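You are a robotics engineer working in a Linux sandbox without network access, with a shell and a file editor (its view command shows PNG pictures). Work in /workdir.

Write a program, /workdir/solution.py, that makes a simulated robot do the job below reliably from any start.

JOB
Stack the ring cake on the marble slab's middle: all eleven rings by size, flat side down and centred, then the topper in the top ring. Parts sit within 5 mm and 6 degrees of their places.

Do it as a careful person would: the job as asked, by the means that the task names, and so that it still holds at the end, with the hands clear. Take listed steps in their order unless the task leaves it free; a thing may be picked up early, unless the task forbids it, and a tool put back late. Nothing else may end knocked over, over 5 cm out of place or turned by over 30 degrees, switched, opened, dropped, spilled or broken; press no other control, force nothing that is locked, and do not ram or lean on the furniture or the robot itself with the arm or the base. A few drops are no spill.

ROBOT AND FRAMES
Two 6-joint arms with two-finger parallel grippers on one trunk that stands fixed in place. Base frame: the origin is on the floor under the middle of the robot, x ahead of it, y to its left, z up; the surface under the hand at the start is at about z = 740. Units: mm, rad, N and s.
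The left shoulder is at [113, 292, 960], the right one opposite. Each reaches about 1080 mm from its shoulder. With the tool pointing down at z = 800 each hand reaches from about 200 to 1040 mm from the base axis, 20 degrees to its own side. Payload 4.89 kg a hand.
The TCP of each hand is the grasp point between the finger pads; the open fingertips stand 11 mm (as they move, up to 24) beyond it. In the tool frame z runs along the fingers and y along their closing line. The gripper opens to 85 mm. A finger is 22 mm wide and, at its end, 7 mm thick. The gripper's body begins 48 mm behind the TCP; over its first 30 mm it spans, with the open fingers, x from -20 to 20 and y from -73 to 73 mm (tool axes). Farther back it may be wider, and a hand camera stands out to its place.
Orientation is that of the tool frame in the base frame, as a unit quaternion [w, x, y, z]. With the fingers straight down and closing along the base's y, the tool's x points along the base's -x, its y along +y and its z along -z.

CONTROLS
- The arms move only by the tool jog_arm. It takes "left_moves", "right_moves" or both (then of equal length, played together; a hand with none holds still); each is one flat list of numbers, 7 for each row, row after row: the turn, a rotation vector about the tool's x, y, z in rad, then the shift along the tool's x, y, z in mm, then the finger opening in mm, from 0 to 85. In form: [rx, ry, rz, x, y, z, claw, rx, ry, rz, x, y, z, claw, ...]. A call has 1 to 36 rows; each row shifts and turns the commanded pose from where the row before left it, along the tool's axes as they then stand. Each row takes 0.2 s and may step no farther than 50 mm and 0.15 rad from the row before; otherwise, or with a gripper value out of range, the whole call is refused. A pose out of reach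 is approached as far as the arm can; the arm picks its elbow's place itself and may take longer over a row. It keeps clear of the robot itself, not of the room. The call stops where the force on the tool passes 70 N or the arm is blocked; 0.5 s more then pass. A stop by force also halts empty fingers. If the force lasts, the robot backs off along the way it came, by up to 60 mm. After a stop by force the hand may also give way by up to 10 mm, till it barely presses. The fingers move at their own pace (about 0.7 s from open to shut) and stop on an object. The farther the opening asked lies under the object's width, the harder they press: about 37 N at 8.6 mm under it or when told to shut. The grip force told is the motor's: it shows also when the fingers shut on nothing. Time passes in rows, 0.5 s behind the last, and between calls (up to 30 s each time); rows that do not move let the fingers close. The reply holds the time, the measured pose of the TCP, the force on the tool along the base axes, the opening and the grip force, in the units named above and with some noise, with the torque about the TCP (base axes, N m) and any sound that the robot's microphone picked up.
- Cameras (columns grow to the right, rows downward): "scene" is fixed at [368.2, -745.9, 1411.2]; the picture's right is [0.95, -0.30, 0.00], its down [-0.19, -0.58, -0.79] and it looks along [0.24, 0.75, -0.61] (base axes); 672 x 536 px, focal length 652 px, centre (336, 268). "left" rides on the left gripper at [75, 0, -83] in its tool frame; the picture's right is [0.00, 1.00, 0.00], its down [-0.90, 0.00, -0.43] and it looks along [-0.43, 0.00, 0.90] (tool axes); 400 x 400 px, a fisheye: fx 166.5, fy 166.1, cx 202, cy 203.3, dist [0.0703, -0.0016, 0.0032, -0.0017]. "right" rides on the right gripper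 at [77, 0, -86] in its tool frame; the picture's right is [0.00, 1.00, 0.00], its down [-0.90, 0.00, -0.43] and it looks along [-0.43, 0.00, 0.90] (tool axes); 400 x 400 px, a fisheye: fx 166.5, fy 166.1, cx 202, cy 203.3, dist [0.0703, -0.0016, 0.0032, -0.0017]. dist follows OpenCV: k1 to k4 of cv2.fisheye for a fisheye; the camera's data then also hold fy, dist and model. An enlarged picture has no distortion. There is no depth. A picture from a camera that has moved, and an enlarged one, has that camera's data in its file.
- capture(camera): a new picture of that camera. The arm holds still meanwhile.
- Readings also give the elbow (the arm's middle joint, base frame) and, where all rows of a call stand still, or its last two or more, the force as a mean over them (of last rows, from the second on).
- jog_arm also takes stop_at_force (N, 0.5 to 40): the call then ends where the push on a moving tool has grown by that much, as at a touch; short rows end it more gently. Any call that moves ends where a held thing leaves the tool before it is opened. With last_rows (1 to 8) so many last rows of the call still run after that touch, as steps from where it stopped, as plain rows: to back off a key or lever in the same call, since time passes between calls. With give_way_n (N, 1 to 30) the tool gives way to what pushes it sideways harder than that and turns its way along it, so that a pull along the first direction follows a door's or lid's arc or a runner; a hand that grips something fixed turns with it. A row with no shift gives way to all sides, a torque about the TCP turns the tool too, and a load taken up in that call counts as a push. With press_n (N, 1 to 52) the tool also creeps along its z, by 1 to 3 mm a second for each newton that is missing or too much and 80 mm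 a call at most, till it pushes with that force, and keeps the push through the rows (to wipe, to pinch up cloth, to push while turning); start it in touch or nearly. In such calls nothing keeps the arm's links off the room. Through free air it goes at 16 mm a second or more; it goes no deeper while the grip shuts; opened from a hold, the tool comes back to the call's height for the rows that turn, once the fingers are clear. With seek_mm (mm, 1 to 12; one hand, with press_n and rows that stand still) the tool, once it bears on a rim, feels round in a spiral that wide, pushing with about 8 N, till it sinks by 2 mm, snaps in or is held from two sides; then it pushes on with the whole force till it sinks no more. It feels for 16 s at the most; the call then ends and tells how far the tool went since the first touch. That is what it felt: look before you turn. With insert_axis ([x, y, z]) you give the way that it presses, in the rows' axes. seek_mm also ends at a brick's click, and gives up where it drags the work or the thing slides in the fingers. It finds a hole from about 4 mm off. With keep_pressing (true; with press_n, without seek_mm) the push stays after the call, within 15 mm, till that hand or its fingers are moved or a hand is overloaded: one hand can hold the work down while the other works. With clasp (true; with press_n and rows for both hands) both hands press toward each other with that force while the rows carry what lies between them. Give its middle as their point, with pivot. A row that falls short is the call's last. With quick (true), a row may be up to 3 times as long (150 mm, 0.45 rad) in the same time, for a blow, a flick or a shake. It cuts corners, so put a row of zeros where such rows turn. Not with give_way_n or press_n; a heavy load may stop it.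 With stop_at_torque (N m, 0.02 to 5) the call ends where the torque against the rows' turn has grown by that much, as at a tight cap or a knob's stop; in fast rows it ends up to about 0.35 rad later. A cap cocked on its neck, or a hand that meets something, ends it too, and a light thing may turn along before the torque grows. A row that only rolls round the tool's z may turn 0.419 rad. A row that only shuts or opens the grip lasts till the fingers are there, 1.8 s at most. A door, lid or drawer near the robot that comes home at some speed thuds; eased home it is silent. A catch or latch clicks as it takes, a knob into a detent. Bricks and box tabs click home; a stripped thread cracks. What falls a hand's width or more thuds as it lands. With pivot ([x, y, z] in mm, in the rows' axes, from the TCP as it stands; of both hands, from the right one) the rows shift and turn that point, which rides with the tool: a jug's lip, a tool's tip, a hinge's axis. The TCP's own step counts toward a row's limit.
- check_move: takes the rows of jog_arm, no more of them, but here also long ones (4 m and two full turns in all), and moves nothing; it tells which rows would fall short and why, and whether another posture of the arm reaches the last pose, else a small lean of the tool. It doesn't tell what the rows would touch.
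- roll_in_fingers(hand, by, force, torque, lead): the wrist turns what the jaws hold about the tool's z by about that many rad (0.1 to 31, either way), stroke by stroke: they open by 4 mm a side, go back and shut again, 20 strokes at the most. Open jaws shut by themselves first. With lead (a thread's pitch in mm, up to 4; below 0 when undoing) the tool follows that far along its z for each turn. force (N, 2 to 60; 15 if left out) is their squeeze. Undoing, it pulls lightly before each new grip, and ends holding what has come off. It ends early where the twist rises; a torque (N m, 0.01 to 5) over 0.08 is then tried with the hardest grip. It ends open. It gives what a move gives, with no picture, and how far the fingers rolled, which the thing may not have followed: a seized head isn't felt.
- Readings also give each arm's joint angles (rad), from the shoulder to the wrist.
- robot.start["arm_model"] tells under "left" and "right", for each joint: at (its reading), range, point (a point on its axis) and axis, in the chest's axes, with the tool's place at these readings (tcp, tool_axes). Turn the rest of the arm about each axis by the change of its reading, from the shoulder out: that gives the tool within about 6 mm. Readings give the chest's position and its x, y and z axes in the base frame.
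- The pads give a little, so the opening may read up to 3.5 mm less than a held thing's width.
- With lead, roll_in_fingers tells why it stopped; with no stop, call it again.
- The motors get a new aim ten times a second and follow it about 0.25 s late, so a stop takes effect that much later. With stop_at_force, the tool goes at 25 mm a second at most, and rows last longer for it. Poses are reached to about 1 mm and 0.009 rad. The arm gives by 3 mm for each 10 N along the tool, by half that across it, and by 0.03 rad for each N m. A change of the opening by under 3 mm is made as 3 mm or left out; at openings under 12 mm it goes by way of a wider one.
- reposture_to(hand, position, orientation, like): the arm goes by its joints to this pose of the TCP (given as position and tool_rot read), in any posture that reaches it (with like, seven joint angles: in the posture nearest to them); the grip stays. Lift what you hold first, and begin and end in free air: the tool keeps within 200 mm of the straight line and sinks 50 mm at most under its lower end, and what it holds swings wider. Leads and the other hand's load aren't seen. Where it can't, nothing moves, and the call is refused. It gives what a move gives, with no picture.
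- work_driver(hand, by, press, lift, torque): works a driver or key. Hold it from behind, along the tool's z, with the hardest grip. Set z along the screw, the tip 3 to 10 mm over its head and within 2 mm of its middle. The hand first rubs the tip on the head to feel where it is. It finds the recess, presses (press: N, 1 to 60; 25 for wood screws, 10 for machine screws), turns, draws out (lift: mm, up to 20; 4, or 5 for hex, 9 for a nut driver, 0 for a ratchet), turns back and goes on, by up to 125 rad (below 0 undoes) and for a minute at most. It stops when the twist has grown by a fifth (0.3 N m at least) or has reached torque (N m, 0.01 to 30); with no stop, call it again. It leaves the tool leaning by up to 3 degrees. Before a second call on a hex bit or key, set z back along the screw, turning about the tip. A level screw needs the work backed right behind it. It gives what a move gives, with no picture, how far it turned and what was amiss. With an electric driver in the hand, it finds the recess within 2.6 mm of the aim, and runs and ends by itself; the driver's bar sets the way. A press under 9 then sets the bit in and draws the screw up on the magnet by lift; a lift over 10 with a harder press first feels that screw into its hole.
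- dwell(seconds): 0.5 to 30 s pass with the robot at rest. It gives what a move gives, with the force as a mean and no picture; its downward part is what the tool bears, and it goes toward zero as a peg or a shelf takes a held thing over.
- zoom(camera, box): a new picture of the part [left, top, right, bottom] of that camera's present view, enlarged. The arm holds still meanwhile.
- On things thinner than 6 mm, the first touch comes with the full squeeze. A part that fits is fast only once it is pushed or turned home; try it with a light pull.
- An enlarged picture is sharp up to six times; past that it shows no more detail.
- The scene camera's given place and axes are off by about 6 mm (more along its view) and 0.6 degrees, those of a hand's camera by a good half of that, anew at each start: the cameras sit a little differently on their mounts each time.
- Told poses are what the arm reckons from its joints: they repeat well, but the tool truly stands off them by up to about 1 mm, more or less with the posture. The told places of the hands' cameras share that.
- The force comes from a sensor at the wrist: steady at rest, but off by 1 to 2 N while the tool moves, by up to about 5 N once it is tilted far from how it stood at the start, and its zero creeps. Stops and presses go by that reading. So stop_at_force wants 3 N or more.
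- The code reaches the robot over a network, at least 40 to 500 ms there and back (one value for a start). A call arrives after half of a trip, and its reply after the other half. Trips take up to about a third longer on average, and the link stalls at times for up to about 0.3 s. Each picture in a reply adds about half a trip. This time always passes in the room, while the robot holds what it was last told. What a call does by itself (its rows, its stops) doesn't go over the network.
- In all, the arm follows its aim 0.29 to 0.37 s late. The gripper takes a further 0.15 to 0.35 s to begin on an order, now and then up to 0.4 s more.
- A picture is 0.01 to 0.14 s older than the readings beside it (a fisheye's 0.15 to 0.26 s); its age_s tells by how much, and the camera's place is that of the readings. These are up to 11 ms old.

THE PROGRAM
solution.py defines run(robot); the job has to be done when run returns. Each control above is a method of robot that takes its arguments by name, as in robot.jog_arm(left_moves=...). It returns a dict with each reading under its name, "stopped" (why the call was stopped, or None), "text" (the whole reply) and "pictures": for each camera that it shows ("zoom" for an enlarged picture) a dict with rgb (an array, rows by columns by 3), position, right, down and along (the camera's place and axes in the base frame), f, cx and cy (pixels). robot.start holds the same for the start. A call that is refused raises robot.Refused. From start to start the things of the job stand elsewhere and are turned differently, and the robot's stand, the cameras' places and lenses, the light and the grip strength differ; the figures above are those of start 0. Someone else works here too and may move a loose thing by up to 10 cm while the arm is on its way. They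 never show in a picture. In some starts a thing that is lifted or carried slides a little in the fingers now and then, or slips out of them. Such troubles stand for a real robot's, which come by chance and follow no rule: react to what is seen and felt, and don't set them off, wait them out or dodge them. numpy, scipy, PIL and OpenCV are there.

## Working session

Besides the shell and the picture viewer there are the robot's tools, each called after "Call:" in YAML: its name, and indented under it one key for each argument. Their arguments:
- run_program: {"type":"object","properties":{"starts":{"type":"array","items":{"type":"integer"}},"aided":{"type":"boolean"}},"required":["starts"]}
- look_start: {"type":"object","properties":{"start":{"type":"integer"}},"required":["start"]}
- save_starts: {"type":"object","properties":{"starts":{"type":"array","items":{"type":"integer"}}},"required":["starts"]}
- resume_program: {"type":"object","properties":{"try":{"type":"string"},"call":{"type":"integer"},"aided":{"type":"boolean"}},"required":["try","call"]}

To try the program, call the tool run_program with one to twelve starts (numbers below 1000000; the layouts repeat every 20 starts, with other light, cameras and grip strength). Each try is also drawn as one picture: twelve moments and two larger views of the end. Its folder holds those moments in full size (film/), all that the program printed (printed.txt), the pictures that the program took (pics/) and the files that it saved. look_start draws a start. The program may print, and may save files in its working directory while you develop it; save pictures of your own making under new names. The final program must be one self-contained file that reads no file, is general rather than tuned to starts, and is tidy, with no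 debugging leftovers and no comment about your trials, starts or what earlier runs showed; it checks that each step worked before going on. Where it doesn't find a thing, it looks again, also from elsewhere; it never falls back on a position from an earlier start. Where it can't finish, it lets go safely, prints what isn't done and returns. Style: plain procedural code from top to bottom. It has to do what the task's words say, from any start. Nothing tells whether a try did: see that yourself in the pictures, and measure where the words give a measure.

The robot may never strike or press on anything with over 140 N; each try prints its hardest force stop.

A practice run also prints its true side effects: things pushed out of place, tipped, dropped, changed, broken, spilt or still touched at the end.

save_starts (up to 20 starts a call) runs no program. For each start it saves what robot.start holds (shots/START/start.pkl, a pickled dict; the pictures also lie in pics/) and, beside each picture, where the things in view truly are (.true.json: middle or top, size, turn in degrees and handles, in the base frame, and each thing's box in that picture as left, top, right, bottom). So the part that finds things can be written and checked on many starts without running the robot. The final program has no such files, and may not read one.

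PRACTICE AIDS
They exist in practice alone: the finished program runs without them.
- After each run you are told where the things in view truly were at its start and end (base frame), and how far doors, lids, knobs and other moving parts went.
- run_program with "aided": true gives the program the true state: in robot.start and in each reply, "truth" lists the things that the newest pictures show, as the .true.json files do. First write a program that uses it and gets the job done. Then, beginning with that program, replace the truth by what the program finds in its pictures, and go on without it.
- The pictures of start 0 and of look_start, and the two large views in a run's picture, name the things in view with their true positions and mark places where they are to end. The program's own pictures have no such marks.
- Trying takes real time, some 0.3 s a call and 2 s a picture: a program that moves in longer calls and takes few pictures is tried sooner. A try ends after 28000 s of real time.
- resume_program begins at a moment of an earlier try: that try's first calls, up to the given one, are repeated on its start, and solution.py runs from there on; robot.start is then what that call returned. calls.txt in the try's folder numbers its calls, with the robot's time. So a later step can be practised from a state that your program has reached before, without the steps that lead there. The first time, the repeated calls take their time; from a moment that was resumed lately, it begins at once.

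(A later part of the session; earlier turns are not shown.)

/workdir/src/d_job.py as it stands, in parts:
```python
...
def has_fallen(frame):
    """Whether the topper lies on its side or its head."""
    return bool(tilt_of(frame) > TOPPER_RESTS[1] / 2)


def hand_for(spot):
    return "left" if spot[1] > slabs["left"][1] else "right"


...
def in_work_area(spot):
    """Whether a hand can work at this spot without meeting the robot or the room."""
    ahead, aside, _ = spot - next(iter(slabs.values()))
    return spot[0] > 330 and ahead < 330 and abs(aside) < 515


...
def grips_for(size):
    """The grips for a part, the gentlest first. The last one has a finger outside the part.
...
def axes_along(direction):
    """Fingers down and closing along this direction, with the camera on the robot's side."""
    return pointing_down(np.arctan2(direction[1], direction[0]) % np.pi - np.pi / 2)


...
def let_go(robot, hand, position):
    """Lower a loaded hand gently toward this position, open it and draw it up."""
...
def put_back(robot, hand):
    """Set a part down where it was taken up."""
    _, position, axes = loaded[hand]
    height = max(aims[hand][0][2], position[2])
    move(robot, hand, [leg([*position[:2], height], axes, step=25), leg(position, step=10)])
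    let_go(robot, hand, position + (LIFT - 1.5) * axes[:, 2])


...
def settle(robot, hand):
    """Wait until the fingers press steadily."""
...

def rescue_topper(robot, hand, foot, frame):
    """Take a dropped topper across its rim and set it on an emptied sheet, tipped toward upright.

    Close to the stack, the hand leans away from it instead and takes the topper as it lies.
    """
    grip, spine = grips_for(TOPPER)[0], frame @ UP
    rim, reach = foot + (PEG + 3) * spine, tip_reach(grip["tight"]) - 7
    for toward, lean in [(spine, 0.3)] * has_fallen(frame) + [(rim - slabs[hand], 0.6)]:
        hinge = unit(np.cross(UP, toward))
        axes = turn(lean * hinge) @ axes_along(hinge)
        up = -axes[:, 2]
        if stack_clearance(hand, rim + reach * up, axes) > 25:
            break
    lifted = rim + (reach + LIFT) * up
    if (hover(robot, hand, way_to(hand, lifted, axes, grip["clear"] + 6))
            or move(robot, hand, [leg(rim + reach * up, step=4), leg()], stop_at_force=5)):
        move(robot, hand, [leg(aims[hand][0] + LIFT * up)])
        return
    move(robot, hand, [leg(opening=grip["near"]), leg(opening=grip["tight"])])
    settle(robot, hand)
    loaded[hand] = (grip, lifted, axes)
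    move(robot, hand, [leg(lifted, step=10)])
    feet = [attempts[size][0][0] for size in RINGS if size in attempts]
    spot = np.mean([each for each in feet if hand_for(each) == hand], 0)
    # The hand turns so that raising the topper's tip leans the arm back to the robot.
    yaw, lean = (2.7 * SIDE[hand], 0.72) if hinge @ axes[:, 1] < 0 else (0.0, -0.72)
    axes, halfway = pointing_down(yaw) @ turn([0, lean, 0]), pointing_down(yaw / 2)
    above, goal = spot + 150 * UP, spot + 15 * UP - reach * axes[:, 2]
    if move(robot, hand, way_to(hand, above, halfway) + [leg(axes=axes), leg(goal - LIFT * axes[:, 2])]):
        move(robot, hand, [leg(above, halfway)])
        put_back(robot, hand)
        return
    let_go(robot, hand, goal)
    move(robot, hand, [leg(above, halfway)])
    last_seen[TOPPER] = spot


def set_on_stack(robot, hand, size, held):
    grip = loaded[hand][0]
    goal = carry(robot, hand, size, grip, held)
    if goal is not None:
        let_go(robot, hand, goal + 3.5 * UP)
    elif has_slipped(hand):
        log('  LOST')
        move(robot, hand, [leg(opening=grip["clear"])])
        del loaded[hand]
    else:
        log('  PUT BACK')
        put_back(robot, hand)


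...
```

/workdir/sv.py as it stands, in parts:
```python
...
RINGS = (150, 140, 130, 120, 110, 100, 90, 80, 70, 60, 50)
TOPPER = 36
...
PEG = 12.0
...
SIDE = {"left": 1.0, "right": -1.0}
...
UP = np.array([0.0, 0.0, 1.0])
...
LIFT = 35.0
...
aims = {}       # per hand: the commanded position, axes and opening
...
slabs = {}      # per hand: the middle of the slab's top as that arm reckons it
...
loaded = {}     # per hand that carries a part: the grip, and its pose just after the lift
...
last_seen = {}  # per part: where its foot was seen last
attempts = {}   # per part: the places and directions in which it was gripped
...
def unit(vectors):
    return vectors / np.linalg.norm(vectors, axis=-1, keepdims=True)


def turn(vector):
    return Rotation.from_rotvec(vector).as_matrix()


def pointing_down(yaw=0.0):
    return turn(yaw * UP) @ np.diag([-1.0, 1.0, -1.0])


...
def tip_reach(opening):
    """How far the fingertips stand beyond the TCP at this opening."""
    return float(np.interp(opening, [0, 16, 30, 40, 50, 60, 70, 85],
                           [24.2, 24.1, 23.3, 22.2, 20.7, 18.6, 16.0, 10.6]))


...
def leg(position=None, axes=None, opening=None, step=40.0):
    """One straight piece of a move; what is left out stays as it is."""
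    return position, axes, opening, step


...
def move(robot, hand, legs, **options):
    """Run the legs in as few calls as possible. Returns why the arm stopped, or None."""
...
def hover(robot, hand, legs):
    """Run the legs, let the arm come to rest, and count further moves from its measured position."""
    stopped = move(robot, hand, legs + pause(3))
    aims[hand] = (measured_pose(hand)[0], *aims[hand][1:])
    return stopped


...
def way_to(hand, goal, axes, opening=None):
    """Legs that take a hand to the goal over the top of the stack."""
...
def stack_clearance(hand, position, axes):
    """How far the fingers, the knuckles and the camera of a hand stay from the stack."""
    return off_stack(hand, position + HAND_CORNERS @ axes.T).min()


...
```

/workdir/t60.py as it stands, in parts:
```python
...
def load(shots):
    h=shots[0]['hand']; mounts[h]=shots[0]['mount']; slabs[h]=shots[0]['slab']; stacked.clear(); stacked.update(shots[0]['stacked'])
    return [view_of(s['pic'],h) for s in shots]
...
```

```bash
cd /workdir; cat src/c_see.py; ls runs | tail -30
```

```text
# ---------------------------------------------------------------- seeing

def view_of(picture, hand):
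    """A picture with the colour measures that tell cake and chocolate from the rest."""
    view = dict(picture, hand=hand)
    rgb = cv2.GaussianBlur(np.asarray(picture["rgb"], np.float32), (0, 0), 0.7)
    red, green, blue = cv2.split(rgb)
    total = red + green + blue + 30
    view["warm"] = (red - blue) / total
    view["pale"] = -view["warm"]
    view["amber"] = (red - blue) / 255
    view["cocoa"] = 2 * (red - 2 * green + blue) / total
    view["light"] = np.log(total)
    view["icing"] = cv2.morphologyEx(view["pale"], cv2.MORPH_TOPHAT, np.ones((7, 7)))
    return view


def snap(robot, hand, half=None):
    """A view from the hand's camera: the whole fisheye, or enlarged around the point below."""
    if half is None:
        return view_of(robot.capture(camera=hand)["pictures"][hand], hand)
    u, v = PIXEL_BELOW_CAMERA
    reply = robot.zoom(camera=hand, box=[u - half, v - half, u + half, v + half])
    return view_of(reply["pictures"]["zoom"], hand)


def easy_yaw(hand, spot):
    """A turn of the hand that keeps the TCP within reach while its camera is over a far spot."""
    ahead, aside = spot[0] - SHOULDER[0], spot[1] - SIDE[hand] * SHOULDER[1]
    return 0.0 if np.hypot(ahead + CAMERA_IN_TOOL[0], aside) < 720 else -1.5 * np.sign(aside)


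def look_at(robot, hand, spot, distance, half=None, yaw=None, aside=0.0, back=0.0):
    """View a spot from this far above, leaning to the hand's own side or back to the robot."""
    yaw = easy_yaw(hand, spot) if yaw is None else yaw
    tip = turn([-SIDE[hand] * aside, -back, 0])
    axes = tip @ pointing_down(yaw)
    goal = spot + distance * tip @ UP - axes @ CAMERA_IN_TOOL
    while stacked and stack_clearance(hand, goal, axes) < 40:
        goal = goal + 10 * tip @ UP
    park(robot, "left" if hand == "right" else "right")
    hover(robot, hand, way_to(hand, goal, axes, None if hand in loaded else 85))
    return snap(robot, hand, half)


def look_aslant(robot, hand, spot, distance):
    """Two slanting views. The arm leans away from the stack, or, far out, away from the walls."""
    side = 1 if abs(spot[1] - slabs[hand][1]) < 170 else -1
    return [look_at(robot, hand, spot, distance, 80, 0.0, side * aside, back)
            for aside, back in ((0.48, 0.15), (-0.15, 0.5))]


def camera_pose(view, mount=None):
    mount = mounts[view["hand"]] if mount is None else mount
    axes = np.stack([view["right"], view["down"], view["along"]], 1)
    return np.asarray(view["position"], float) + axes @ mount[:3], axes @ turn(mount[3:])


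def sample(view, measure, points):
    """A colour measure at points given in the camera's frame; NaN outside the picture."""
    x, y, z = np.moveaxis(points, -1, 0)
    if view.get("dist") is not None:
        radius = np.hypot(x, y) + 1e-9
        angle = np.arctan2(radius, z)
        bent = angle * np.polyval([*view["dist"][::-1], 1], angle ** 2)
        scale = np.where(angle < 1.3, bent / radius, 1e3)
    else:
        scale = 1 / np.maximum(z, 1e-3)
    u = view["cx"] - 0.5 + view["f"] * scale * x
    v = view["cy"] - 0.5 + (view.get("fy") or view["f"]) * scale * y
    return cv2.remap(view[measure], u.astype(np.float32), v.astype(np.float32),
                     cv2.INTER_LINEAR, borderValue=float("nan"))


def circles(view, measure, height, rims, least_step):
    """The best places, as (score, x, y), for concentric rims (radius, side) at this height.

    The score is the share of the rims across which the measure falls toward their side.
    """
    cell = 1.5
    eye, axes = camera_pose(view)
    steps = np.arange(-200, 201) * cell
    x, y = np.meshgrid(eye[0] + steps, eye[1] + steps)
    plan = sample(view, measure, (np.dstack([x, y, np.full_like(x, height)]) - eye) @ axes)
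    plan = cv2.GaussianBlur(plan, (0, 0), 1.0)
    slope = np.nan_to_num(np.gradient(plan)[::-1])
    slope /= np.maximum(cv2.dilate(np.hypot(*slope), np.ones((7, 7))), least_step / 5)
    span = int(max(radius for radius, _ in rims) / cell) + 4
    offset = np.array(np.meshgrid(*[np.arange(-span, span + 1) * cell] * 2))
    distance = np.hypot(*offset) + 1e-6
    kernel = np.zeros_like(offset)
    for radius, side in rims:
        band = np.exp(-0.5 * ((distance - radius) / 1.2) ** 2)
        kernel -= side * band / band.sum() * offset / distance / len(rims)
    score = sum(cv2.filter2D(s.astype(np.float32), -1, k.astype(np.float32),
                             borderType=cv2.BORDER_CONSTANT) for s, k in zip(slope, kernel))
    found = []
    for _ in range(4):
        best = np.unravel_index(score.argmax(), score.shape)
        found.append((float(score[best]), x[best], y[best]))
        score[np.hypot(x - x[best], y - y[best]) < 20] = -1
    return found


def height_of(size):
    return TOPPER_HEIGHT if size == TOPPER else RING_HEIGHT


def outlines(size):
    """The outlines of a part, with heights counted from its foot."""
    if size == TOPPER:
        return [(np.array([13.0, 18.0, 24.0]), np.array([17.0, 18.0, 16.5]), 1)]
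    heights, inset = np.array([0.0, 6.0, 12.0, 16.0]), np.array([0.0, 0.4, 1.5, 3.5])
    return [(heights, size / 2 - inset, 1), (heights, size / 2 - WALL + inset, -1)]


def candidates(view, size, heights):
    """The best (score, foot) of this part in a view, if it lies at one of these heights."""
    if size == TOPPER:
        measure, middle, least, rims = "cocoa", 18, 0.36, [(TOPPER / 2, 1)]
    else:
        measure, middle, least, rims = "warm", 8, 0.15, [(size / 2, 1), (size / 2 - WALL, -1)]
    found = [(score, np.array([x, y, height])) for height in heights
             for score, x, y in circles(view, measure, height + middle, rims, 0.1) if score > least]
    return best_apart(found)[:4]


def best_apart(items):
    """Items (score, place, ...) by falling score, without those close to a better one."""
    kept = []
    for item in sorted(items, key=lambda item: -item[0]):
        if all(np.linalg.norm((item[1] - other[1])[:2]) > 15 for other in kept):
            kept.append(item)
    return kept


def ring_scores(views, size, middles, frames):
    """For each pose of a ring, how clearly a band of cake runs along its wall in the views."""
    spokes = CIRCLE @ frames.transpose(0, 2, 1)
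    wall = middles[:, None] + (size - WALL) / 2 * spokes
    scores = np.minimum(off_stack(views[0]["hand"], wall).min(1) + 5, 0) / 20
    for view in views:
        eye, axes = camera_pose(view)
        points = (wall - eye) @ axes
        across = unit(np.cross(np.roll(spokes, 8, 1) @ axes, points))
        a, b, c, d = (sample(view, "amber", points + k * across) for k in (-11, -5, 5, 11))
        steps = np.nan_to_num(np.clip(np.array([b - a, c - d]) / 0.12, -0.5, 1))
        scores += steps.mean((0, 2)) / len(views)
    return scores


def topper_scores(views, middles, frames):
    """For each pose of the topper, how clearly the chocolate ends at its outermost points."""
    heights, radii = TOPPER_HEIGHTS - TOPPER_HEIGHT / 2, TOPPER_RADII

    def extents(cosines):
        return cosines * heights + np.sqrt(np.maximum(1 - cosines ** 2, 0)) * radii

    lowest = middles[:, 2] - extents(-frames[:, 2, 2:]).max(1)
    unrest = np.abs(np.arccos(np.clip(frames[:, 2, 2:], -1, 1)) - TOPPER_RESTS).min(1)
    scores = np.minimum(lowest - TABLE_TOP, 0) / 40 - unrest / 2
    for view in views:
        eye, axes = camera_pose(view)
        centres, spines = (middles - eye)[:, None] @ axes, frames[:, None, :, 2] @ axes
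        outward = unit(np.cross(CIRCLE, centres))
        along = np.sum(outward * spines, 2, keepdims=True)
        farthest = extents(along).argmax(2, keepdims=True)
        points = centres + heights[farthest] * spines + radii[farthest] * unit(outward - along * spines)
        for gap in (1.5, 4):
            inner, outer = (sample(view, "cocoa", points + k * outward) for k in (-gap, gap))
            scores += np.nan_to_num(np.clip((inner - outer) / 0.1, -0.5, 1)).mean(1) / 2 / len(views)
    return scores


def best_tilted(views, size, poses):
    """Improve rough poses of a part (middle, tilt) by trial. Returns the best (score, foot, frame)."""
    for spread in (1.0, 0.7, 0.5, 0.3, 0.0):
        middles, frames = poses[:, :3], turn(poses[:, 3:] @ np.eye(2, 3))
        if size == TOPPER:
            scores = topper_scores(views, middles, frames)
        else:
            scores = ring_scores(views, size, middles, frames)
        feet = middles - height_of(size) / 2 * frames[:, :, 2]
        best = np.argsort(-scores)[:200]
        poses = np.repeat(poses[best], 20, 0)
        poses += spread * random.normal(0, [3, 3, 3, 0.1, 0.1], poses.shape)
    return best_apart([(scores[k], feet[k], frames[k]) for k in best])[:2]


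def poses_against_stack(hand, size):
    """Rough poses of a ring that stands on the table or the slab and leans on the stack."""
    bearing, distance, floor, tilt = random.uniform(
        [0, 50, TABLE_TOP, 0.1], [2 * np.pi, SLAB_RADIUS + size / 2, SLAB_TOP + 2, 1.2], (30000, 4)).T
    x, y, _ = slabs[hand]
    return np.stack([x + distance * np.cos(bearing), y + distance * np.sin(bearing),
                     floor + size / 2 * np.sin(tilt) + RING_HEIGHT / 2 * np.cos(tilt),
                     -tilt * np.sin(bearing), tilt * np.cos(bearing)], 1)


def poses_around(foot):
    """Rough poses of a ring that was seen near this foot."""
    spread = np.array([20, 20, 22, 0.9, 0.9])
    return random.uniform(-spread, spread, (20000, 5)) + [*(foot + 12 * UP), 0, 0]


def resting_topper(views, foot):
    """The best (score, foot, frame) of the topper, upright or fallen, that was seen near this foot."""
    middles = foot + 20 * UP + random.uniform(-8, 8, (4000, 3))
    hinges = random.choice(CIRCLE[:, :2], len(middles))
    fits = [best_tilted(views, TOPPER, np.hstack([middles, tilt * hinges]))[0] for tilt in TOPPER_RESTS]
    return max(fits, key=lambda result: result[0])


def trace(view, measure, origin, frame, outline, reach, least_step, mount=None, shoulders=False):
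    """Rays, in the camera's frame, to the strongest edge near an outline on each of 120 spokes.

    With shoulders, only those spokes are used on which the ray slants away from the face, so
    that neither the icing nor a ring below makes the edge. Their number is returned too.
    """
    eye, axes = camera_pose(view, mount)
    local_eye = np.linalg.solve(frame, eye - origin)
    angles = np.arange(120) * 2 * np.pi / 120
    spokes = np.stack([np.cos(angles), np.sin(angles), 0 * angles], 1)
    heights, radii, side = outline
    gain = local_eye[2] / (local_eye[2] - heights)
    centres = local_eye[:2] * (1 - gain[:, None])
    along = spokes[:, :2] @ centres.T
    cuts = along + np.sqrt(np.maximum(along ** 2 - (centres ** 2).sum(1) + (radii * gain) ** 2, 0))
    expected = side * np.max(side * cuts, 1)
    slant = side * (expected - spokes @ local_eye) / local_eye[2]
    used = slant > (-np.inf if not shoulders else 0.3 if side > 0 else 0.07)

    def rays_at(offsets):
        points = spokes[:, None] * (expected[:, None] + side * offsets)[..., None]
        return (points @ frame.T + origin - eye) @ axes

    pitch, width = 0.25, 6
    offsets = np.arange(-reach - 1.5, reach + 1.6, pitch)
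    sums = np.pad(np.cumsum(sample(view, measure, rays_at(offsets)), 1), ((0, 0), (1, 0)))
    drop = (2 * sums[:, width:-width] - sums[:, :-2 * width] - sums[:, 2 * width:]) / width
    in_view = np.isfinite(drop).all(1)
    drop = np.nan_to_num(drop)
    best = drop.argmax(1)
    inside = (best > 0) & (best < drop.shape[1] - 1)
    best = np.clip(best, 1, drop.shape[1] - 2)
    before, peak, after = (drop[np.arange(120), best + k] for k in (-1, 0, 1))
    fine = np.clip(0.5 * (before - after) / np.minimum(before - 2 * peak + after, -1e-9), -1, 1)
    rays = rays_at((offsets[0] + (best + fine + width - 0.5) * pitch)[:, None])[:, 0]
    return rays[used & in_view & inside & (peak > least_step)], used.sum()


def misses(view, rays, origin, frame, outline, mount=None):
    """By how many mm each ray passes clear of an outline."""
    eye, axes = camera_pose(view, mount)
    to_local = np.linalg.inv(frame)
    eye, rays = to_local @ (eye - origin), rays @ (to_local @ axes).T
    heights, radii, side = outline
    run_out = (heights - eye[2]) / rays[:, 2:]
    distance = np.hypot(eye[0] + run_out * rays[:, :1], eye[1] + run_out * rays[:, 1:2])
    return np.min(side * (distance - radii), 1)


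def fit(views, measure, shape, guess, slack, reaches, least_step, shoulders=False):
    """Fit shape(values) -> (origin, frame, outlines, mount) to the edges in the views.

    Each value may stray from its guess by about its slack. Returns the values and the share of
    the outlines that the edges bear out.
    """
    guess, slack = np.array(guess, float), np.array(slack, float)
    values = guess

    def errors(trial):
        origin, frame, lines, mount = shape(trial)
        return np.concatenate([misses(view, rays, origin, frame, lines[k], mount)
                               for view, k, rays, _ in edges])

    def softened(trial, scale):
        miss = errors(trial)
        miss = np.sign(miss) * scale * np.sqrt(np.log1p((miss / scale) ** 2))
        return np.concatenate([miss, (trial - guess) / slack])

    for reach in reaches:
        origin, frame, lines, mount = shape(values)
        edges = [(view, k, *trace(view, measure, origin, frame, line, reach, least_step, mount,
                                  shoulders))
                 for view in views for k, line in enumerate(lines)]
        values = least_squares(softened, values, args=(max(0.6, reach / 6),), x_scale=slack,
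                               max_nfev=40).x
    return values, np.sum(np.abs(errors(values)) < 1.5) / max(sum(edge[3] for edge in edges), 1)


def fit_slab(view, guess, reaches=(8, 3, 2.5)):
    def shape(values):
        return np.array([*values, guess[2]]), LEVEL, [SLAB_OUTLINE], None
    values, share = fit([view], "pale", shape, guess[:2], [30, 30], reaches, 0.015)
    return np.array([*values, guess[2]]), share


def fit_part(views, size, foot, frame=LEVEL, reaches=(9, 6, 3, 2), rise=0.01, lean=1e-4, wider=5):
    """A part's foot and frame, how much wider it looks, and the share of it seen.

    Its height, tilt and width may stray from the guess by about rise, lean and wider.
    """
    def shape(values):
        lines = [(heights, radii + values[5] / 2 + side * values[6], side)
                 for heights, radii, side in outlines(size)]
        return foot + values[:3], turn([*values[3:5], 0]) @ frame, lines, None
    values, share = fit(views, "cocoa" if size == TOPPER else "warm", shape, np.zeros(7),
                        [30, 30, rise, lean, lean, wider, 2], reaches, 0.03)
    return *shape(values)[:2], values[5], share


def oval(along, across):
    """The stretch of a ring that is slightly out of round."""
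    return np.array([[1 + along, across, 0], [across, 1 - along, 0], [0, 0, 1]])


def fit_pose(views, size, foot, frame):
    """A ring's foot and frame from its shoulders, how much wider it looks, and the share seen."""
    def shape(values):
        lines = [(heights, radii + values[5] / 2, side) for heights, radii, side in outlines(size)]
        return foot + values[:3], turn([*values[3:5], 0]) @ frame @ oval(*values[6:]), lines, None
    values, share = fit(views, "amber", shape, np.zeros(8), [30, 30, 20, 0.2, 0.2, 5, 0.003, 0.003],
                        (8, 5, 3, 2), 0.04, shoulders=True)
    return foot + values[:3], turn([*values[3:5], 0]) @ frame, values[5], share


def fit_hole(view, size, guess):
    """The foot of the stack's top ring from its hole, how much wider that looks, and the share seen."""
    heights, radii, side = outlines(size)[1]

    def shape(values):
        lines = [(heights, radii + values[2], side)]
        return np.array([*values[:2], guess[2]]), oval(*values[3:]), lines, None
    values, share = fit([view], "amber", shape, [*guess[:2], 1, 0, 0], [30, 30, 2, 0.003, 0.003],
                        (min(14, radii[0] - 2), 6, 3, 2), 0.05)
    return np.array([*values[:2], guess[2]]), 2 * (values[2] - 1), share


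def fit_icing(views, size, foot):
    """How far a ring's wavy line of icing lies off this foot, and how clearly it shows there."""
    steps = np.arange(-24.0, 25)
    shifts = np.stack([grid.ravel() for grid in np.meshgrid(steps, steps, 0)], 1)
    waves, phases = round(0.15 * size + 0.75), np.arange(12)[:, None] * np.pi / 6
    scores = 0
    for view in views:
        eye, axes = camera_pose(view)
        angles = np.arctan2(eye[1] - foot[1], eye[0] - foot[0]) + np.linspace(-1.1, 1.1, 80)
        heights = 8.3 + 5.4 * np.sin(waves * angles + phases)
        radii = np.interp(heights, *outlines(size)[0][:2]) + 0.5
        line = foot + np.stack([radii * np.cos(angles), radii * np.sin(angles), heights], 2)
        points = ((line - eye) @ axes + (shifts @ axes)[:, None, None]).reshape(-1, len(angles), 3)
        scores += np.nan_to_num(sample(view, "icing", points)).mean(1).reshape(len(shifts), -1)
    contrast = (scores.max(1) - scores.mean(1)) / len(views)
    return shifts[contrast.argmax()], contrast.max()


def lobe_angle(view, size, foot, frame):
    """A ring's wall has eight faint lobes. Returns the angle of one in the ring's frame."""
    eye, axes = camera_pose(view)
    local_eye, wave = frame.T @ (eye - foot), 0
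    for outline in outlines(size):
        rays, _ = trace(view, "amber", foot, frame, outline, 3, 0.03)
        bulge = outline[2] * misses(view, rays, foot, frame, outline)
        rays = rays @ axes.T @ frame
        x, y, _ = (local_eye - rays * local_eye[2] / rays[:, 2:]).T
        phases = np.outer(np.arctan2(y, x), [0, 1, 2, 3, 4, 8])
        terms = np.hstack([np.cos(phases), np.sin(phases)])
        weights = np.ones(len(rays))
        for _ in range(4):
            parts = np.linalg.lstsq(terms * weights[:, None], bulge * weights, rcond=1e-3)[0]
            weights = 1 / np.hypot(1, (bulge - terms @ parts) / 0.25)
        wave += parts[5] + 1j * parts[11]
    return np.angle(wave) / 8


def fit_droop(view, size, held):
    """The angle by which the far side of a pinched ring hangs down."""
    position, axes = measured_pose(view["hand"])
    half_height = RING_HEIGHT / 2 * UP

    def shape(values):
        droop, roll, slide, squash, blur = values
        frame = turn([droop, roll, 0]) @ np.diag([1, squash, -1])
        foot = [slide, 0, held[2]] - half_height + frame @ ([0, held[1], 0] - half_height)
        lines = [(h, radii + side * blur, side) for h, radii, side in outlines(size)]
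        return position + axes @ foot, axes @ frame, lines, None
    fits = [fit([view], "warm", shape, [np.sign(held[1]) * droop, 0, 0, 0.8, 0],
                [0.2, 0.05, 1.5, 0.1, 0.5], (12, 8, 4, 2.5), 0.03) for droop in (0.0, 0.25)]
    values, _ = max(fits, key=lambda result: result[1])
    log('  droop', [('%.2f %.2f %.1f %.2f %.1f' % tuple(v), '%.2f' % sh) for v, sh in fits])
    return values[0] * np.sign(held[1])
096_start111
096_start124
096_start229
097_start229
098_start229
099_start229
100_start229
101_start229
102_start229
103_start222
104_start222
105_start222
106_start222
107_start210
108_start210
109_start300
109_start301
109_start302
109_start303
109_start304
109_start305
109_start306
109_start307
109_start308
109_start309
110_start302
111_start210
112_start210
113_start210
114_start210
```

```bash
cd /workdir; grep -h "MOVE FAILED" runs/114_start210/log.txt | head -2 | cut -c1-600; echo; grep -h "MOVE FAILED" runs/*/log.txt | sed 's/.*MOVE FAILED in //' | cut -c1-150 | sed 's/[-0-9.]\+/N/g' | cut -c1-130 | sort | uniq -c | sort -rn | head -30; echo; grep -n "round\|dropped from\|after\|inspect rest" runs/114_start210/log.txt | cut -c1-220 | head -30
```

```text
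  MOVE FAILED in hover the pose was not reached [ 904.5 -360.  1003.1] clock: 943.0 left_position: [451.0, 471.0, 1006.0] left_tool_rot: [-0.004, 0.003, 1.0, -0.001] left_ft_force: [-0.5, 0.0, -0.4] left_moment: [0.02, -0.09, 0.01] left_gripper_width: 85.0 left_finger_force: 0.0 left_joint angles: [-0.476, -0.236, 0.0, 2.131, 1.888, 1.573, -0.482] left_elbow: [-25.2, 3
  MOVE FAILED in rescue_topper the pose was not reached [ 904.  -360.8 1006.6] clock: 944.1 left_position: [450.9, 471.0, 1006.0] left_tool_rot: [-0.004, 0.003, 1.0, -0.001] left_ft_force: [-0.6, 0.0, -0.4] left_moment: [0.03, -0.11, 0.01] left_gripper_width: 85.0 left_finger_force: 0.1 left_joint angles: [-0.476, -0.236, 0.0, 2.131, 1.888, 1.573, -0.482] left_elbow: [-25.2, 3

     21 pick the pose was not reached [N  N N] clock: N left_position: [N, N, N] left_tool_rot: [N, N, N, N] left_
     13 rescue_topper stopped in row N (left hand): the arm was blocked; the commanded pose is now the measured one [ N  N N] clock: N lef
     13 hover stopped in row N (left hand): the arm was blocked; the commanded pose is now the measured one [ N  N N] clock: N left_positi
      7 look_at stopped in row N (left hand): the arm was blocked (forearm on something outside); the commanded pose is now the measured o
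      6 hover stopped in row N (left hand): the arm was blocked (forearm on something outside); the commanded pose is now the measured one
      5 look_at the pose was not reached [ N  N N] clock: N left_position: [N, N, N] left_tool_rot: [N, N, N, N] l
      5 look_at the pose was not reached [ N  N N] clock: N left_position: [N, N, N] left_tool_rot: [N, N, N, N
      4 rescue_topper stopped in row N (left hand): the arm was blocked (forearm on something outside); the commanded pose is now the meas
      4 pick the pose was not reached [N  N N ] clock: N left_position: [N, N, N] left_tool_rot: [N, N, N, N] left_
      4 look_at the pose was not reached [N  N N] clock: N left_position: [N, N, N] left_tool_rot: [N, N, N, N] left_ft_f
      4 look_at the pose was not reached [ N  N  N] clock: N left_position: [N, N, N] left_tool_rot: [N, N, N, N
      4 hover the pose was not reached [ N N N] clock: N left_position: [N, N, N] left_tool_rot: [N, N, N, N] l
      3 pick the pose was not reached [N  N N] clock: N left_position: [N, N, N] left_tool_rot: [N, N, N, N] left_f
      3 pick the pose was not reached [N  N  N] clock: N left_position: [N, N, N] left_tool_rot: [N, N, N, N] left_
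      3 look_at the pose was not reached [N N N] clock: N left_position: [N, N, N] left_tool_rot: [N, N, N, N] le
      3 look_at the pose was not reached [ N N  N] clock: N left_position: [N, N, N] left_tool_rot: [N, N, N, N] le
      3 look_at the pose was not reached [ N  N N] clock: N left_position: [N, N, N] left_tool_rot: [N, N, N, N] le
      3 hover stopped in row N (left hand): the force on the tool passed its limit at N N (the readings are from after the stop); the comm
      3 hover stopped in row N (left hand): the arm was blocked; the commanded pose is now the measured one [ N   N N] clock: N left_posit
      2 squeeze the pose was not reached [ N N  N] clock: N left_position: [N, N, N] left_tool_rot: [N, N, N, N] le
      2 rescue_topper the pose was not reached [ N N N] clock: N left_position: [N, N, N] left_tool_rot: [N, N, N, N
      2 rescue_topper stopped in row N (left hand): the arm was blocked; the commanded pose is now the measured one [ N  N N ] clock: N le
      2 push the pose was not reached [N  N N] clock: N left_position: [N, N, N] left_tool_rot: [N, N, N, N] left_f
      2 pick the pose was not reached [N   N N] clock: N left_position: [N, N, N] left_tool_rot: [N, N, N, N] left_
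      2 park the pose was not reached [ N  N N] clock: N left_position: [N, N, N] left_tool_rot: [N, N, N, N] l
      2 look_at the pose was not reached [N N N] clock: N left_position: [N, N, N] left_tool_rot: [N, N, N, N] left_
      2 look_at the pose was not reached [N N N] clock: N left_position: [N, N, N] left_tool_rot: [N, N, N, N] lef
      2 look_at the pose was not reached [ N  N N] clock: N left_position: [N, N, N] left_tool_rot: [N, N, N, N] lef
      2 look_at the pose was not reached [ N  N  N] clock: N left_position: [N, N, N] left_tool_rot: [N, N, N, N] lef
      2 hover the pose was not reached [N  N N] clock: N left_position: [N, N, N] left_tool_rot: [N, N, N, N] le

1:== round 0
2:  inspect rest 0.97 0.66 err [-0.7 -0.8  1.8] tt 0
4:  last around dir -90 ph 0 [1.2 0.8 0. ] share 0.71 err [ 0.3 -0. ]
12:  inspect rest 0.45 100.99 err [-12.2  11.2   8. ] tt 138
13:  inspect rest 0.21 101.96 err [-208.9  -36.2   34.4] tt 138
14:  inspect rest 0.79 137.91 err [-0.8 -1.  -1.5] tt 138
18:  inspect rest 0.78 138.00 err [-0.4 -0.6 -1.5] tt 138
22:  inspect rest 0.78 138.23 err [-0.9 -0.9 -1.3] tt 138
28:  inspect rest 0.61 53.04 err [-3.   2.5  1.2] tt 138
32:  inspect rest 0.97 101.82 err [-0.8 -0.9 -0.6] tt 102
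36:  inspect rest 0.97 102.09 err [-0.3 -0.7 -0.8] tt 102
40:  inspect rest 1.00 53.01 err [-0.  -0.9 -0.5] tt 53
44:  inspect rest 1.00 0.17 err [-1.1 -1.1  1.4] tt 0
46:  last around dir -115 ph -1 [-0.   0.4  0. ] share 0.72 err [-1.  -0.7]
59:== round 1
62:  last around dir 80 ph -9 [ 0.3 -0.7  0. ] share 0.93 err [ 1.1 -0.4]
68:  inspect rest 0.28 53.33 err [ -42.7 -336.8   54.2] tt 138
72:  inspect rest 0.69 138.20 err [ 2.1  0.2 -2.5] tt 138
76:  inspect rest 0.68 137.89 err [ 1.6  0.5 -2.2] tt 138
80:  inspect rest 0.68 137.86 err [ 1.7  0.9 -1.7] tt 138
84:  inspect rest 0.67 137.93 err [ 1.4  0.6 -1.3] tt 138
87:  inspect rest 0.67 138.50 err [ 1.6  0.5 -1.3] tt 138
91:  inspect rest 0.67 137.94 err [ 2.   0.2 -1.1] tt 138
95:  inspect rest 0.67 137.99 err [ 1.6  0.4 -1.7] tt 138
99:  inspect rest 0.67 137.91 err [ 1.9  0.7 -1.6] tt 138
103:  inspect rest 0.66 138.21 err [ 2.4  0.7 -2.5] tt 138
106:  inspect rest 0.68 138.12 err [ 1.9  0.3 -0.9] tt 138
110:  inspect rest 0.67 138.21 err [ 2.1  0.8 -2. ] tt 138
114:  inspect rest 0.68 138.59 err [ 1.7  0.4 -1.5] tt 138
117:  inspect rest 0.67 137.71 err [ 1.9  0.7 -2. ] tt 138
```

```bash
cd /workdir; ls runs/114_start210 | head; ls runs/114_start210/film | head -20; python3 - <<'P'
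import pickle,glob,json,numpy as np
for f in sorted(glob.glob('/workdir/shots/*/pics/*scene*.true.json'))[:24]:
    T=json.load(open(f))
    T=T if isinstance(T,list) else T.get('things',T)
    try:
        m=[t for t in T if t['name'].startswith('marble')][0]['centre']
        R=[t for t in T if t['name']=='cake ring']
        L=[np.subtract(t['centre'],m)[:2] for t in R if t['centre'][1]>m[1]]
        Rr=[np.subtract(t['centre'],m)[:2] for t in R if t['centre'][1]<m[1]]
        print(f.split('/')[3],np.round(m[:2]),np.round(np.mean(L,0)),np.round(np.mean(Rr,0)),'max aside',round(max(abs(t['centre'][1]-m[1])+t['size'][0]/2 for t in R)))
    except Exception as e: print(f,e)
P
```

```text
calls.txt
film
film.png
log.txt
pics
printed.txt
shots.pkl
solution.py
00_798s.png
01_863s.png
02_908s.png
03_1015s.png
04_1134s.png
05_1221s.png
06_1269s.png
07_1409s.png
08_1567s.png
09_1740s.png
10_1835s.png
11_1872s.png
0 [552.  62.] [ 71. 303.] [  96. -282.] max aside 445
1 [626.  20.] [ 58. 292.] [  72. -290.] max aside 430
10 [733.  70.] [ 48. 304.] [  65. -290.] max aside 447
11 [607. -71.] [127. 283.] [ 140. -293.] max aside 424
12 [657.  41.] [ 72. 282.] [  84. -314.] max aside 439
13 [606.  -6.] [ 26. 270.] [  42. -314.] max aside 444
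14 [575. -65.] [ 60. 272.] [  73. -305.] max aside 435
15 [745.  39.] [ 42. 274.] [  53. -309.] max aside 439
16 [577.  41.] [ 55. 282.] [  67. -320.] max aside 446
17 [741. -19.] [ 40. 277.] [  57. -301.] max aside 431
18 [622. -10.] [ 75. 270.] [  76. -310.] max aside 440
19 [703.  96.] [ 31. 266.] [  23. -316.] max aside 446
2 [599. -29.] [ 82. 287.] [  99. -291.] max aside 435
3 [622.  24.] [ 56. 301.] [  80. -302.] max aside 443
4 [549.  81.] [ 89. 299.] [  99. -301.] max aside 454
5 [592. -10.] [ 92. 272.] [ 103. -312.] max aside 439
6 [751. -24.] [ 30. 301.] [  47. -296.] max aside 444
7 [546. -78.] [ 89. 303.] [ 102. -292.] max aside 443
8 [583. -69.] [ 98. 286.] [ 116. -306.] max aside 434
9 [635. -14.] [ 49. 276.] [  51. -313.] max aside 439
```

View /workdir/runs/114_start210/film/08_1567s.png

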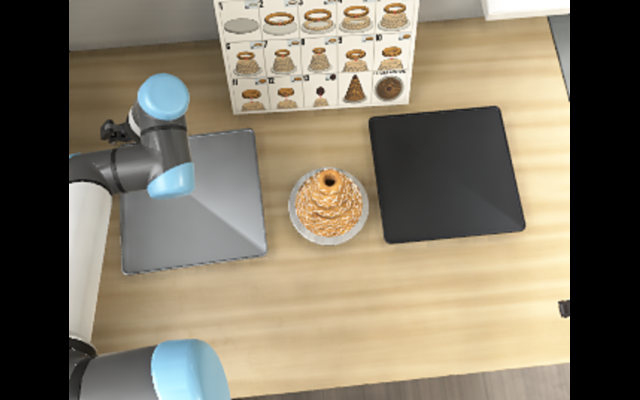

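```bash
cd /workdir; grep -l "blocked" runs/*/log.txt; echo; grep -h "blocked" runs/*/log.txt | sed 's/; the commanded pose is now the measured one//; s/clock.*//' | sed 's/.*MOVE FAILED in //' | cut -c1-140 | sort | uniq -c | sort -rn | head -40; sed -n 1,70p runs/114_start210/log.txt | cut -c1-170
```

```text
runs/038_start6/log.txt
runs/038_start7/log.txt
runs/038_start8/log.txt
runs/112_start210/log.txt
runs/114_start210/log.txt

      1 rescue_topper stopped in row 26 (left hand): the arm was blocked (forearm on something outside) [805.3 394.2 825.9] 
      1 rescue_topper stopped in row 1 (left hand): the arm was blocked [ 830.6  532.1 1017.5] 
      1 rescue_topper stopped in row 1 (left hand): the arm was blocked [ 830.6  532.1 1009.8] 
      1 rescue_topper stopped in row 1 (left hand): the arm was blocked [ 829.9  532.6 1008.4] 
      1 rescue_topper stopped in row 1 (left hand): the arm was blocked [ 829.2  532.1 1008.2] 
      1 rescue_topper stopped in row 1 (left hand): the arm was blocked [ 828.9  533.9 1014.9] 
      1 rescue_topper stopped in row 1 (left hand): the arm was blocked [ 828.5  532.8 1006.6] 
      1 rescue_topper stopped in row 1 (left hand): the arm was blocked [ 828.4  534.1 1008.3] 
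      1 rescue_topper stopped in row 1 (left hand): the arm was blocked [ 828.4  532.1 1006.4] 
      1 rescue_topper stopped in row 1 (left hand): the arm was blocked [ 827.8  531.8 1006. ] 
      1 rescue_topper stopped in row 1 (left hand): the arm was blocked [ 827.4  532.  1006.1] 
      1 rescue_topper stopped in row 1 (left hand): the arm was blocked [ 827.4  531.3 1006. ] 
      1 rescue_topper stopped in row 1 (left hand): the arm was blocked [ 827.3  534.2 1006.3] 
      1 rescue_topper stopped in row 1 (left hand): the arm was blocked [ 827.3  531.7 1006.5] 
      1 rescue_topper stopped in row 1 (left hand): the arm was blocked [ 826.8  533.1 1006.1] 
      1 rescue_topper stopped in row 1 (left hand): the arm was blocked [ 826.4  532.4 1006.2] 
      1 rescue_topper stopped in row 1 (left hand): the arm was blocked [ 825.4  532.6 1004.4] 
      1 rescue_topper stopped in row 1 (left hand): the arm was blocked (forearm on something outside) [ 827.1  531.9 1005.7] 
      1 rescue_topper stopped in row 1 (left hand): the arm was blocked (forearm on something outside) [ 826.2  533.1 1004.2] 
      1 rescue_topper stopped in row 1 (left hand): the arm was blocked (forearm on something outside) [ 825.4  533.  1004.9] 
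      1 look_at stopped in row 8 (left hand): the arm was blocked [624.8 374.5 936.4] 
      1 look_at stopped in row 8 (left hand): the arm was blocked (forearm on something outside) [918.9 376.8 954.6] 
      1 look_at stopped in row 8 (left hand): the arm was blocked (forearm on something outside) [815.  322.1 957.3] 
      1 look_at stopped in row 8 (left hand): the arm was blocked (forearm on something outside) [769.8 314.4 958.3] 
      1 look_at stopped in row 8 (left hand): the arm was blocked (forearm on something outside) [752.1 432.8 942.4] 
      1 look_at stopped in row 6 (left hand): the arm was blocked (forearm on something outside) [920.3 377.8 864.5] 
      1 look_at stopped in row 6 (left hand): the arm was blocked (forearm on something outside) [814.2 321.5 865.4] 
      1 look_at stopped in row 6 (left hand): the arm was blocked (forearm on something outside) [770.5 324.1 865.2] 
      1 hover stopped in row 14 (left hand): the arm was blocked [ 826.9  532.4 1004.2] 
      1 hover stopped in row 14 (left hand): the arm was blocked [ 826.8  534.6 1003.6] 
      1 hover stopped in row 14 (left hand): the arm was blocked [ 826.8  532.3 1004.5] 
      1 hover stopped in row 14 (left hand): the arm was blocked [ 826.7  531.8 1004.1] 
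      1 hover stopped in row 14 (left hand): the arm was blocked [ 826.5  532.7 1005.1] 
      1 hover stopped in row 14 (left hand): the arm was blocked [ 826.5  531.7 1003.1] 
      1 hover stopped in row 14 (left hand): the arm was blocked [ 825.   532.9 1003.5] 
      1 hover stopped in row 14 (left hand): the arm was blocked [ 825.   518.4 1006.5] 
      1 hover stopped in row 14 (left hand): the arm was blocked [ 824.3  519.5 1004.2] 
      1 hover stopped in row 14 (left hand): the arm was blocked [ 820.9  519.7 1003.6] 
      1 hover stopped in row 14 (left hand): the arm was blocked (forearm on something outside) [ 826.9  533.3 1004.3] 
      1 hover stopped in row 14 (left hand): the arm was blocked (forearm on something outside) [ 826.2  533.1 1002.8] 
== round 0
  inspect rest 0.97 0.66 err [-0.7 -0.8  1.8] tt 0
  inspect 36 right [ 662.1 -221.8  741.9] tilt 0.0 wider -0.5 share 0.83 err [-0.9 -0.8 -1.6] tt 0
  last around dir -90 ph 0 [1.2 0.8 0. ] share 0.71 err [ 0.3 -0. ]
  floor False 11.00
  settle w35.7 F4.1
  settle w35.7 F4.2
  lifted None w35.7 F4.3
  held true [-0.9  0.8 13.9] tilt 0 size [36.0, 36.0, 43.0] expected [ 0.   0.  33.9]
  is_held share 0.66
  inspect: nothing at [ 660.8 -219.9  744. ]
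  inspect rest 0.45 100.99 err [-12.2  11.2   8. ] tt 138
  inspect rest 0.21 101.96 err [-208.9  -36.2   34.4] tt 138
  inspect rest 0.79 137.91 err [-0.8 -1.  -1.5] tt 138
  STAND UP
  MOVE FAILED in hover the pose was not reached [ 904.5 -360.  1003.1] clock: 943.0 left_position: [451.0, 471.0, 1006.0] left_tool_rot: [-0.004, 0.003, 1.0, -0.001] left
  MOVE FAILED in rescue_topper the pose was not reached [ 904.  -360.8 1006.6] clock: 944.1 left_position: [450.9, 471.0, 1006.0] left_tool_rot: [-0.004, 0.003, 1.0, -0.0
  inspect rest 0.78 138.00 err [-0.4 -0.6 -1.5] tt 138
  STAND UP
  MOVE FAILED in hover the pose was not reached [ 905.5 -357.8 1003.7] clock: 964.5 left_position: [450.9, 471.2, 1005.8] left_tool_rot: [-0.004, 0.003, 1.0, -0.001] left
  MOVE FAILED in rescue_topper the pose was not reached [ 904.9 -358.8 1006.3] clock: 965.6 left_position: [450.9, 471.1, 1005.8] left_tool_rot: [-0.004, 0.003, 1.0, -0.0
  inspect rest 0.78 138.23 err [-0.9 -0.9 -1.3] tt 138
  STAND UP
  MOVE FAILED in hover the pose was not reached [ 902.9 -359.9 1003.5] clock: 985.9 left_position: [451.0, 471.1, 1005.7] left_tool_rot: [-0.004, 0.003, 1.0, -0.001] left
  MOVE FAILED in rescue_topper the pose was not reached [ 902.8 -360.8 1007.5] clock: 987.0 left_position: [451.0, 471.1, 1005.7] left_tool_rot: [-0.004, 0.003, 1.0, -0.0
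  MOVE FAILED in hover the pose was not reached [ 899.1 -346.1 1005.8] clock: 988.6 left_position: [451.0, 471.2, 1005.6] left_tool_rot: [-0.004, 0.003, 1.0, -0.001] left
  MOVE FAILED in hover the pose was not reached [ 905.9 -336.1 1005.1] clock: 990.5 left_position: [450.9, 471.2, 1005.7] left_tool_rot: [-0.004, 0.003, 1.0, -0.001] left
  inspect rest 0.61 53.04 err [-3.   2.5  1.2] tt 138
  STAND UP
  settle w35.3 F2.0
  down None [0. 0. 0.] [-0.7, -1.3, 3.1] w34.3 F1.2
  inspect rest 0.97 101.82 err [-0.8 -0.9 -0.6] tt 102
  STAND UP
  settle w35.3 F2.0
  down None [0. 0. 0.] [-1.2, 0.0, 2.5] w35.3 F1.9
  inspect rest 0.97 102.09 err [-0.3 -0.7 -0.8] tt 102
  STAND UP
  settle w35.7 F2.7
  down None [0. 0. 0.] [-0.7, -0.9, 3.3] w35.7 F2.4
  inspect rest 1.00 53.01 err [-0.  -0.9 -0.5] tt 53
  STAND UP
  settle w35.3 F2.8
  down None [0. 0. 0.] [-1.6, -0.5, 3.6] w35.3 F3.0
  inspect rest 1.00 0.17 err [-1.1 -1.1  1.4] tt 0
  inspect 36 right [ 780.  -220.1  743.2] tilt 0.0 wider -0.1 share 0.86 err [-1.  -1.1 -0.3] tt 0
  last around dir -115 ph -1 [-0.   0.4  0. ] share 0.72 err [-1.  -0.7]
  floor False 11.00
  settle w35.7 F2.8
  settle w35.7 F2.8
  lifted None w35.7 F1.8
  held true [ 0.   0.2 13.9] tilt 0 size [36.0, 36.0, 43.0] expected [ 0.   0.  33.9]
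  is_held share 0.87
  over None w35.7 F2.5 true [ 0.   0.1 13.9] tilt 0 size [36.0, 36.0, 43.0] off [-1.  1.] z [950.0, 994.0] tilt 0
  slab check [-0.4 -0.9  0. ] 0.72
  down None [0. 0. 0.] [-1.1, -0.5, 0.0] w35.7 F1.9
  view_stack [-0.2 -0.1  0. ] 1.00 err [-1.6  0.1]
  seat [-0.6 -0.6  0.6] tilt 0.0 wider -0.4 share 0.79 off [-1.  1.] z [922.0, 965.0] tilt 0
  sound 60:-1,0/95 50:1,-1/92
== round 1
  view_stack [-0.1 -0.   0. ] 1.00 err [ 1.  -0.3]
  seat [-2.   0.8  0.5] tilt 0.0 wider -0.6 share 0.80 off [-1.  1.] z [922.0, 965.0] tilt 0
  last around dir 80 ph -9 [ 0.3 -0.7  0. ] share 0.93 err [ 1.1 -0.4]
  floor False 11.00
  settle w35.7 F3.0
  lifted None w35.7 F2.5
  held true [ 0.9  0.6 13.9] tilt 0 size [36.0, 36.0, 43.0] expected [ 0.   0.  33.9]
  is_held share 0.80
  inspect rest 0.28 53.33 err [ -42.7 -336.8   54.2] tt 138
  inspect: nothing at [ 585.5 -348.8  744. ]
  MOVE FAILED in hover the pose was not reached [ 918.   248.9 1003.3] clock: 1307.0 left_position: [918.0, 248.9, 1003.3] left_tool_rot: [-0.001, -0.581, 0.814, 0.001] l
```

```bash
cd /workdir; cp -r src src_old9; python3 - <<'P'
s=open('src/d_job.py').read()
old=s[s.index('def rescue_topper'):s.index('def set_on_stack')]
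new='''def rescue_topper(robot, hand, foot, frame):
    """Take a dropped topper across its rim and set it on an emptied sheet, tipped toward upright.

    The hand leans toward the topper's tip where the arm has room for that. Close to the stack, it
    leans away from the stack instead. Returns whether the arm made all these moves.
    """
    grip, spine = grips_for(TOPPER)[0], frame @ UP
    rim, reach = foot + (PEG + 3) * spine, tip_reach(grip["tight"]) - 7
    beyond = rim + 250 * spine
    lean = 0.3 if in_work_area(beyond) and beyond[0] < 950 else 0.0
    for toward, lean in [(spine, lean)] * has_fallen(frame) + [(rim - slabs[hand], 0.6)]:
        hinge = unit(np.cross(UP, toward))
        axes = turn(lean * hinge) @ axes_along(hinge)
        up = -axes[:, 2]
        if stack_clearance(hand, rim + reach * up, axes) > 25:
            break
    lifted, start = rim + (reach + LIFT) * up, aims[hand][:2]
    if (hover(robot, hand, way_to(hand, lifted, axes, grip["clear"] + 6))
            or move(robot, hand, [leg(rim + reach * up, step=4), leg()], stop_at_force=5)):
        move(robot, hand, way_to(hand, *start))
        return False
    move(robot, hand, [leg(opening=grip["near"]), leg(opening=grip["tight"])])
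    settle(robot, hand)
    loaded[hand] = (grip, lifted, axes)
    move(robot, hand, [leg(lifted, step=10)])
    feet = [attempts[size][0][0] for size in RINGS if size in attempts]
    spot = np.mean([each for each in feet if hand_for(each) == hand], 0)
    # The hand turns so that raising the topper's tip leans the arm back to the robot.
    yaw, lean = (2.7 * SIDE[hand], 0.72) if hinge @ axes[:, 1] < 0 else (0.0, -0.72)
    axes, halfway = pointing_down(yaw) @ turn([0, lean, 0]), pointing_down(yaw / 2)
    above, goal = spot + 150 * UP, spot + 15 * UP - reach * axes[:, 2]
    if move(robot, hand, way_to(hand, above, halfway) + [leg(axes=axes), leg(goal - LIFT * axes[:, 2])]):
        move(robot, hand, [leg(above, halfway)])
        put_back(robot, hand)
        return False
    let_go(robot, hand, goal)
    move(robot, hand, [leg(above, halfway)])
    last_seen[TOPPER] = spot
    return True


'''
print(len(old),len(new))
open('/tmp/new_rescue.txt','w').write(new)
P
grep -n "" runs/114_start210/calls.txt | sed -n '440,470p' | cut -c1-200; sed -n 15,16p runs/114_start210/log.txt; tail -20 runs/114_start210/printed.txt | cut -c1-300
```

```text
1908 2138
440:440 959.4 s jog_arm
441:441 959.6 s zoom
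442:442 964.5 s jog_arm
443:443 965.6 s jog_arm
444:444 970.6 s jog_arm
445:445 970.8 s zoom
446:446 976.2 s jog_arm
447:447 976.4 s zoom
448:448 980.5 s jog_arm
449:449 980.7 s zoom
450:450 985.9 s jog_arm
451:451 987.0 s jog_arm
452:452 988.6 s jog_arm
453:453 988.8 s zoom
454:454 990.5 s jog_arm
455:455 990.7 s zoom
456:456 994.2 s jog_arm
457:457 994.4 s zoom
458:458 1000.8 s jog_arm
459:459 1003.6 s jog_arm
460:460 1005.4 s jog_arm
461:461 1007.1 s dwell
462:462 1008.7 s jog_arm
463:463 1014.9 s jog_arm
464:464 1017.9 s jog_arm
465:465 1020.5 s jog_arm
466:466 1023.6 s jog_arm
467:467 1026.8 s jog_arm
468:468 1027.0 s zoom
469:469 1030.4 s jog_arm
470:470 1030.6 s zoom
  STAND UP
  MOVE FAILED in hover the pose was not reached [ 904.5 -360.  1003.1] clock: 943.0 left_position: [451.0, 471.0, 1006.0] left_tool_rot: [-0.004, 0.003, 1.0, -0.001] left_ft_force: [-0.5, 0.0, -0.4] left_moment: [0.02, -0.09, 0.01] left_gripper_width: 85.0 left_finger_force: 0.0 left_joint angles: [-0.476, -0.236, 0.0, 2.131, 1.888, 1.573, -0.482] left_elbow: [-25.2, 3
dropped from [  -6.8 -262.7 -202.3] 36 [  30. -308.   13.] y33 t138
   True after 357 s 36 [ -1.   1. 194.] y-46 t0; 50 [  0.   1. 177.] y134 t0
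dropped from [  -6.8  262.7 -202.3] 36 [ 30. 304.  13.] y-119 t138
   False after 599 s 36 [ 89. 452.  13.] y-121 t138; 50 [  0.   2. 177.] y134 t0
The cake is stacked.
Not stacked: the topper
```

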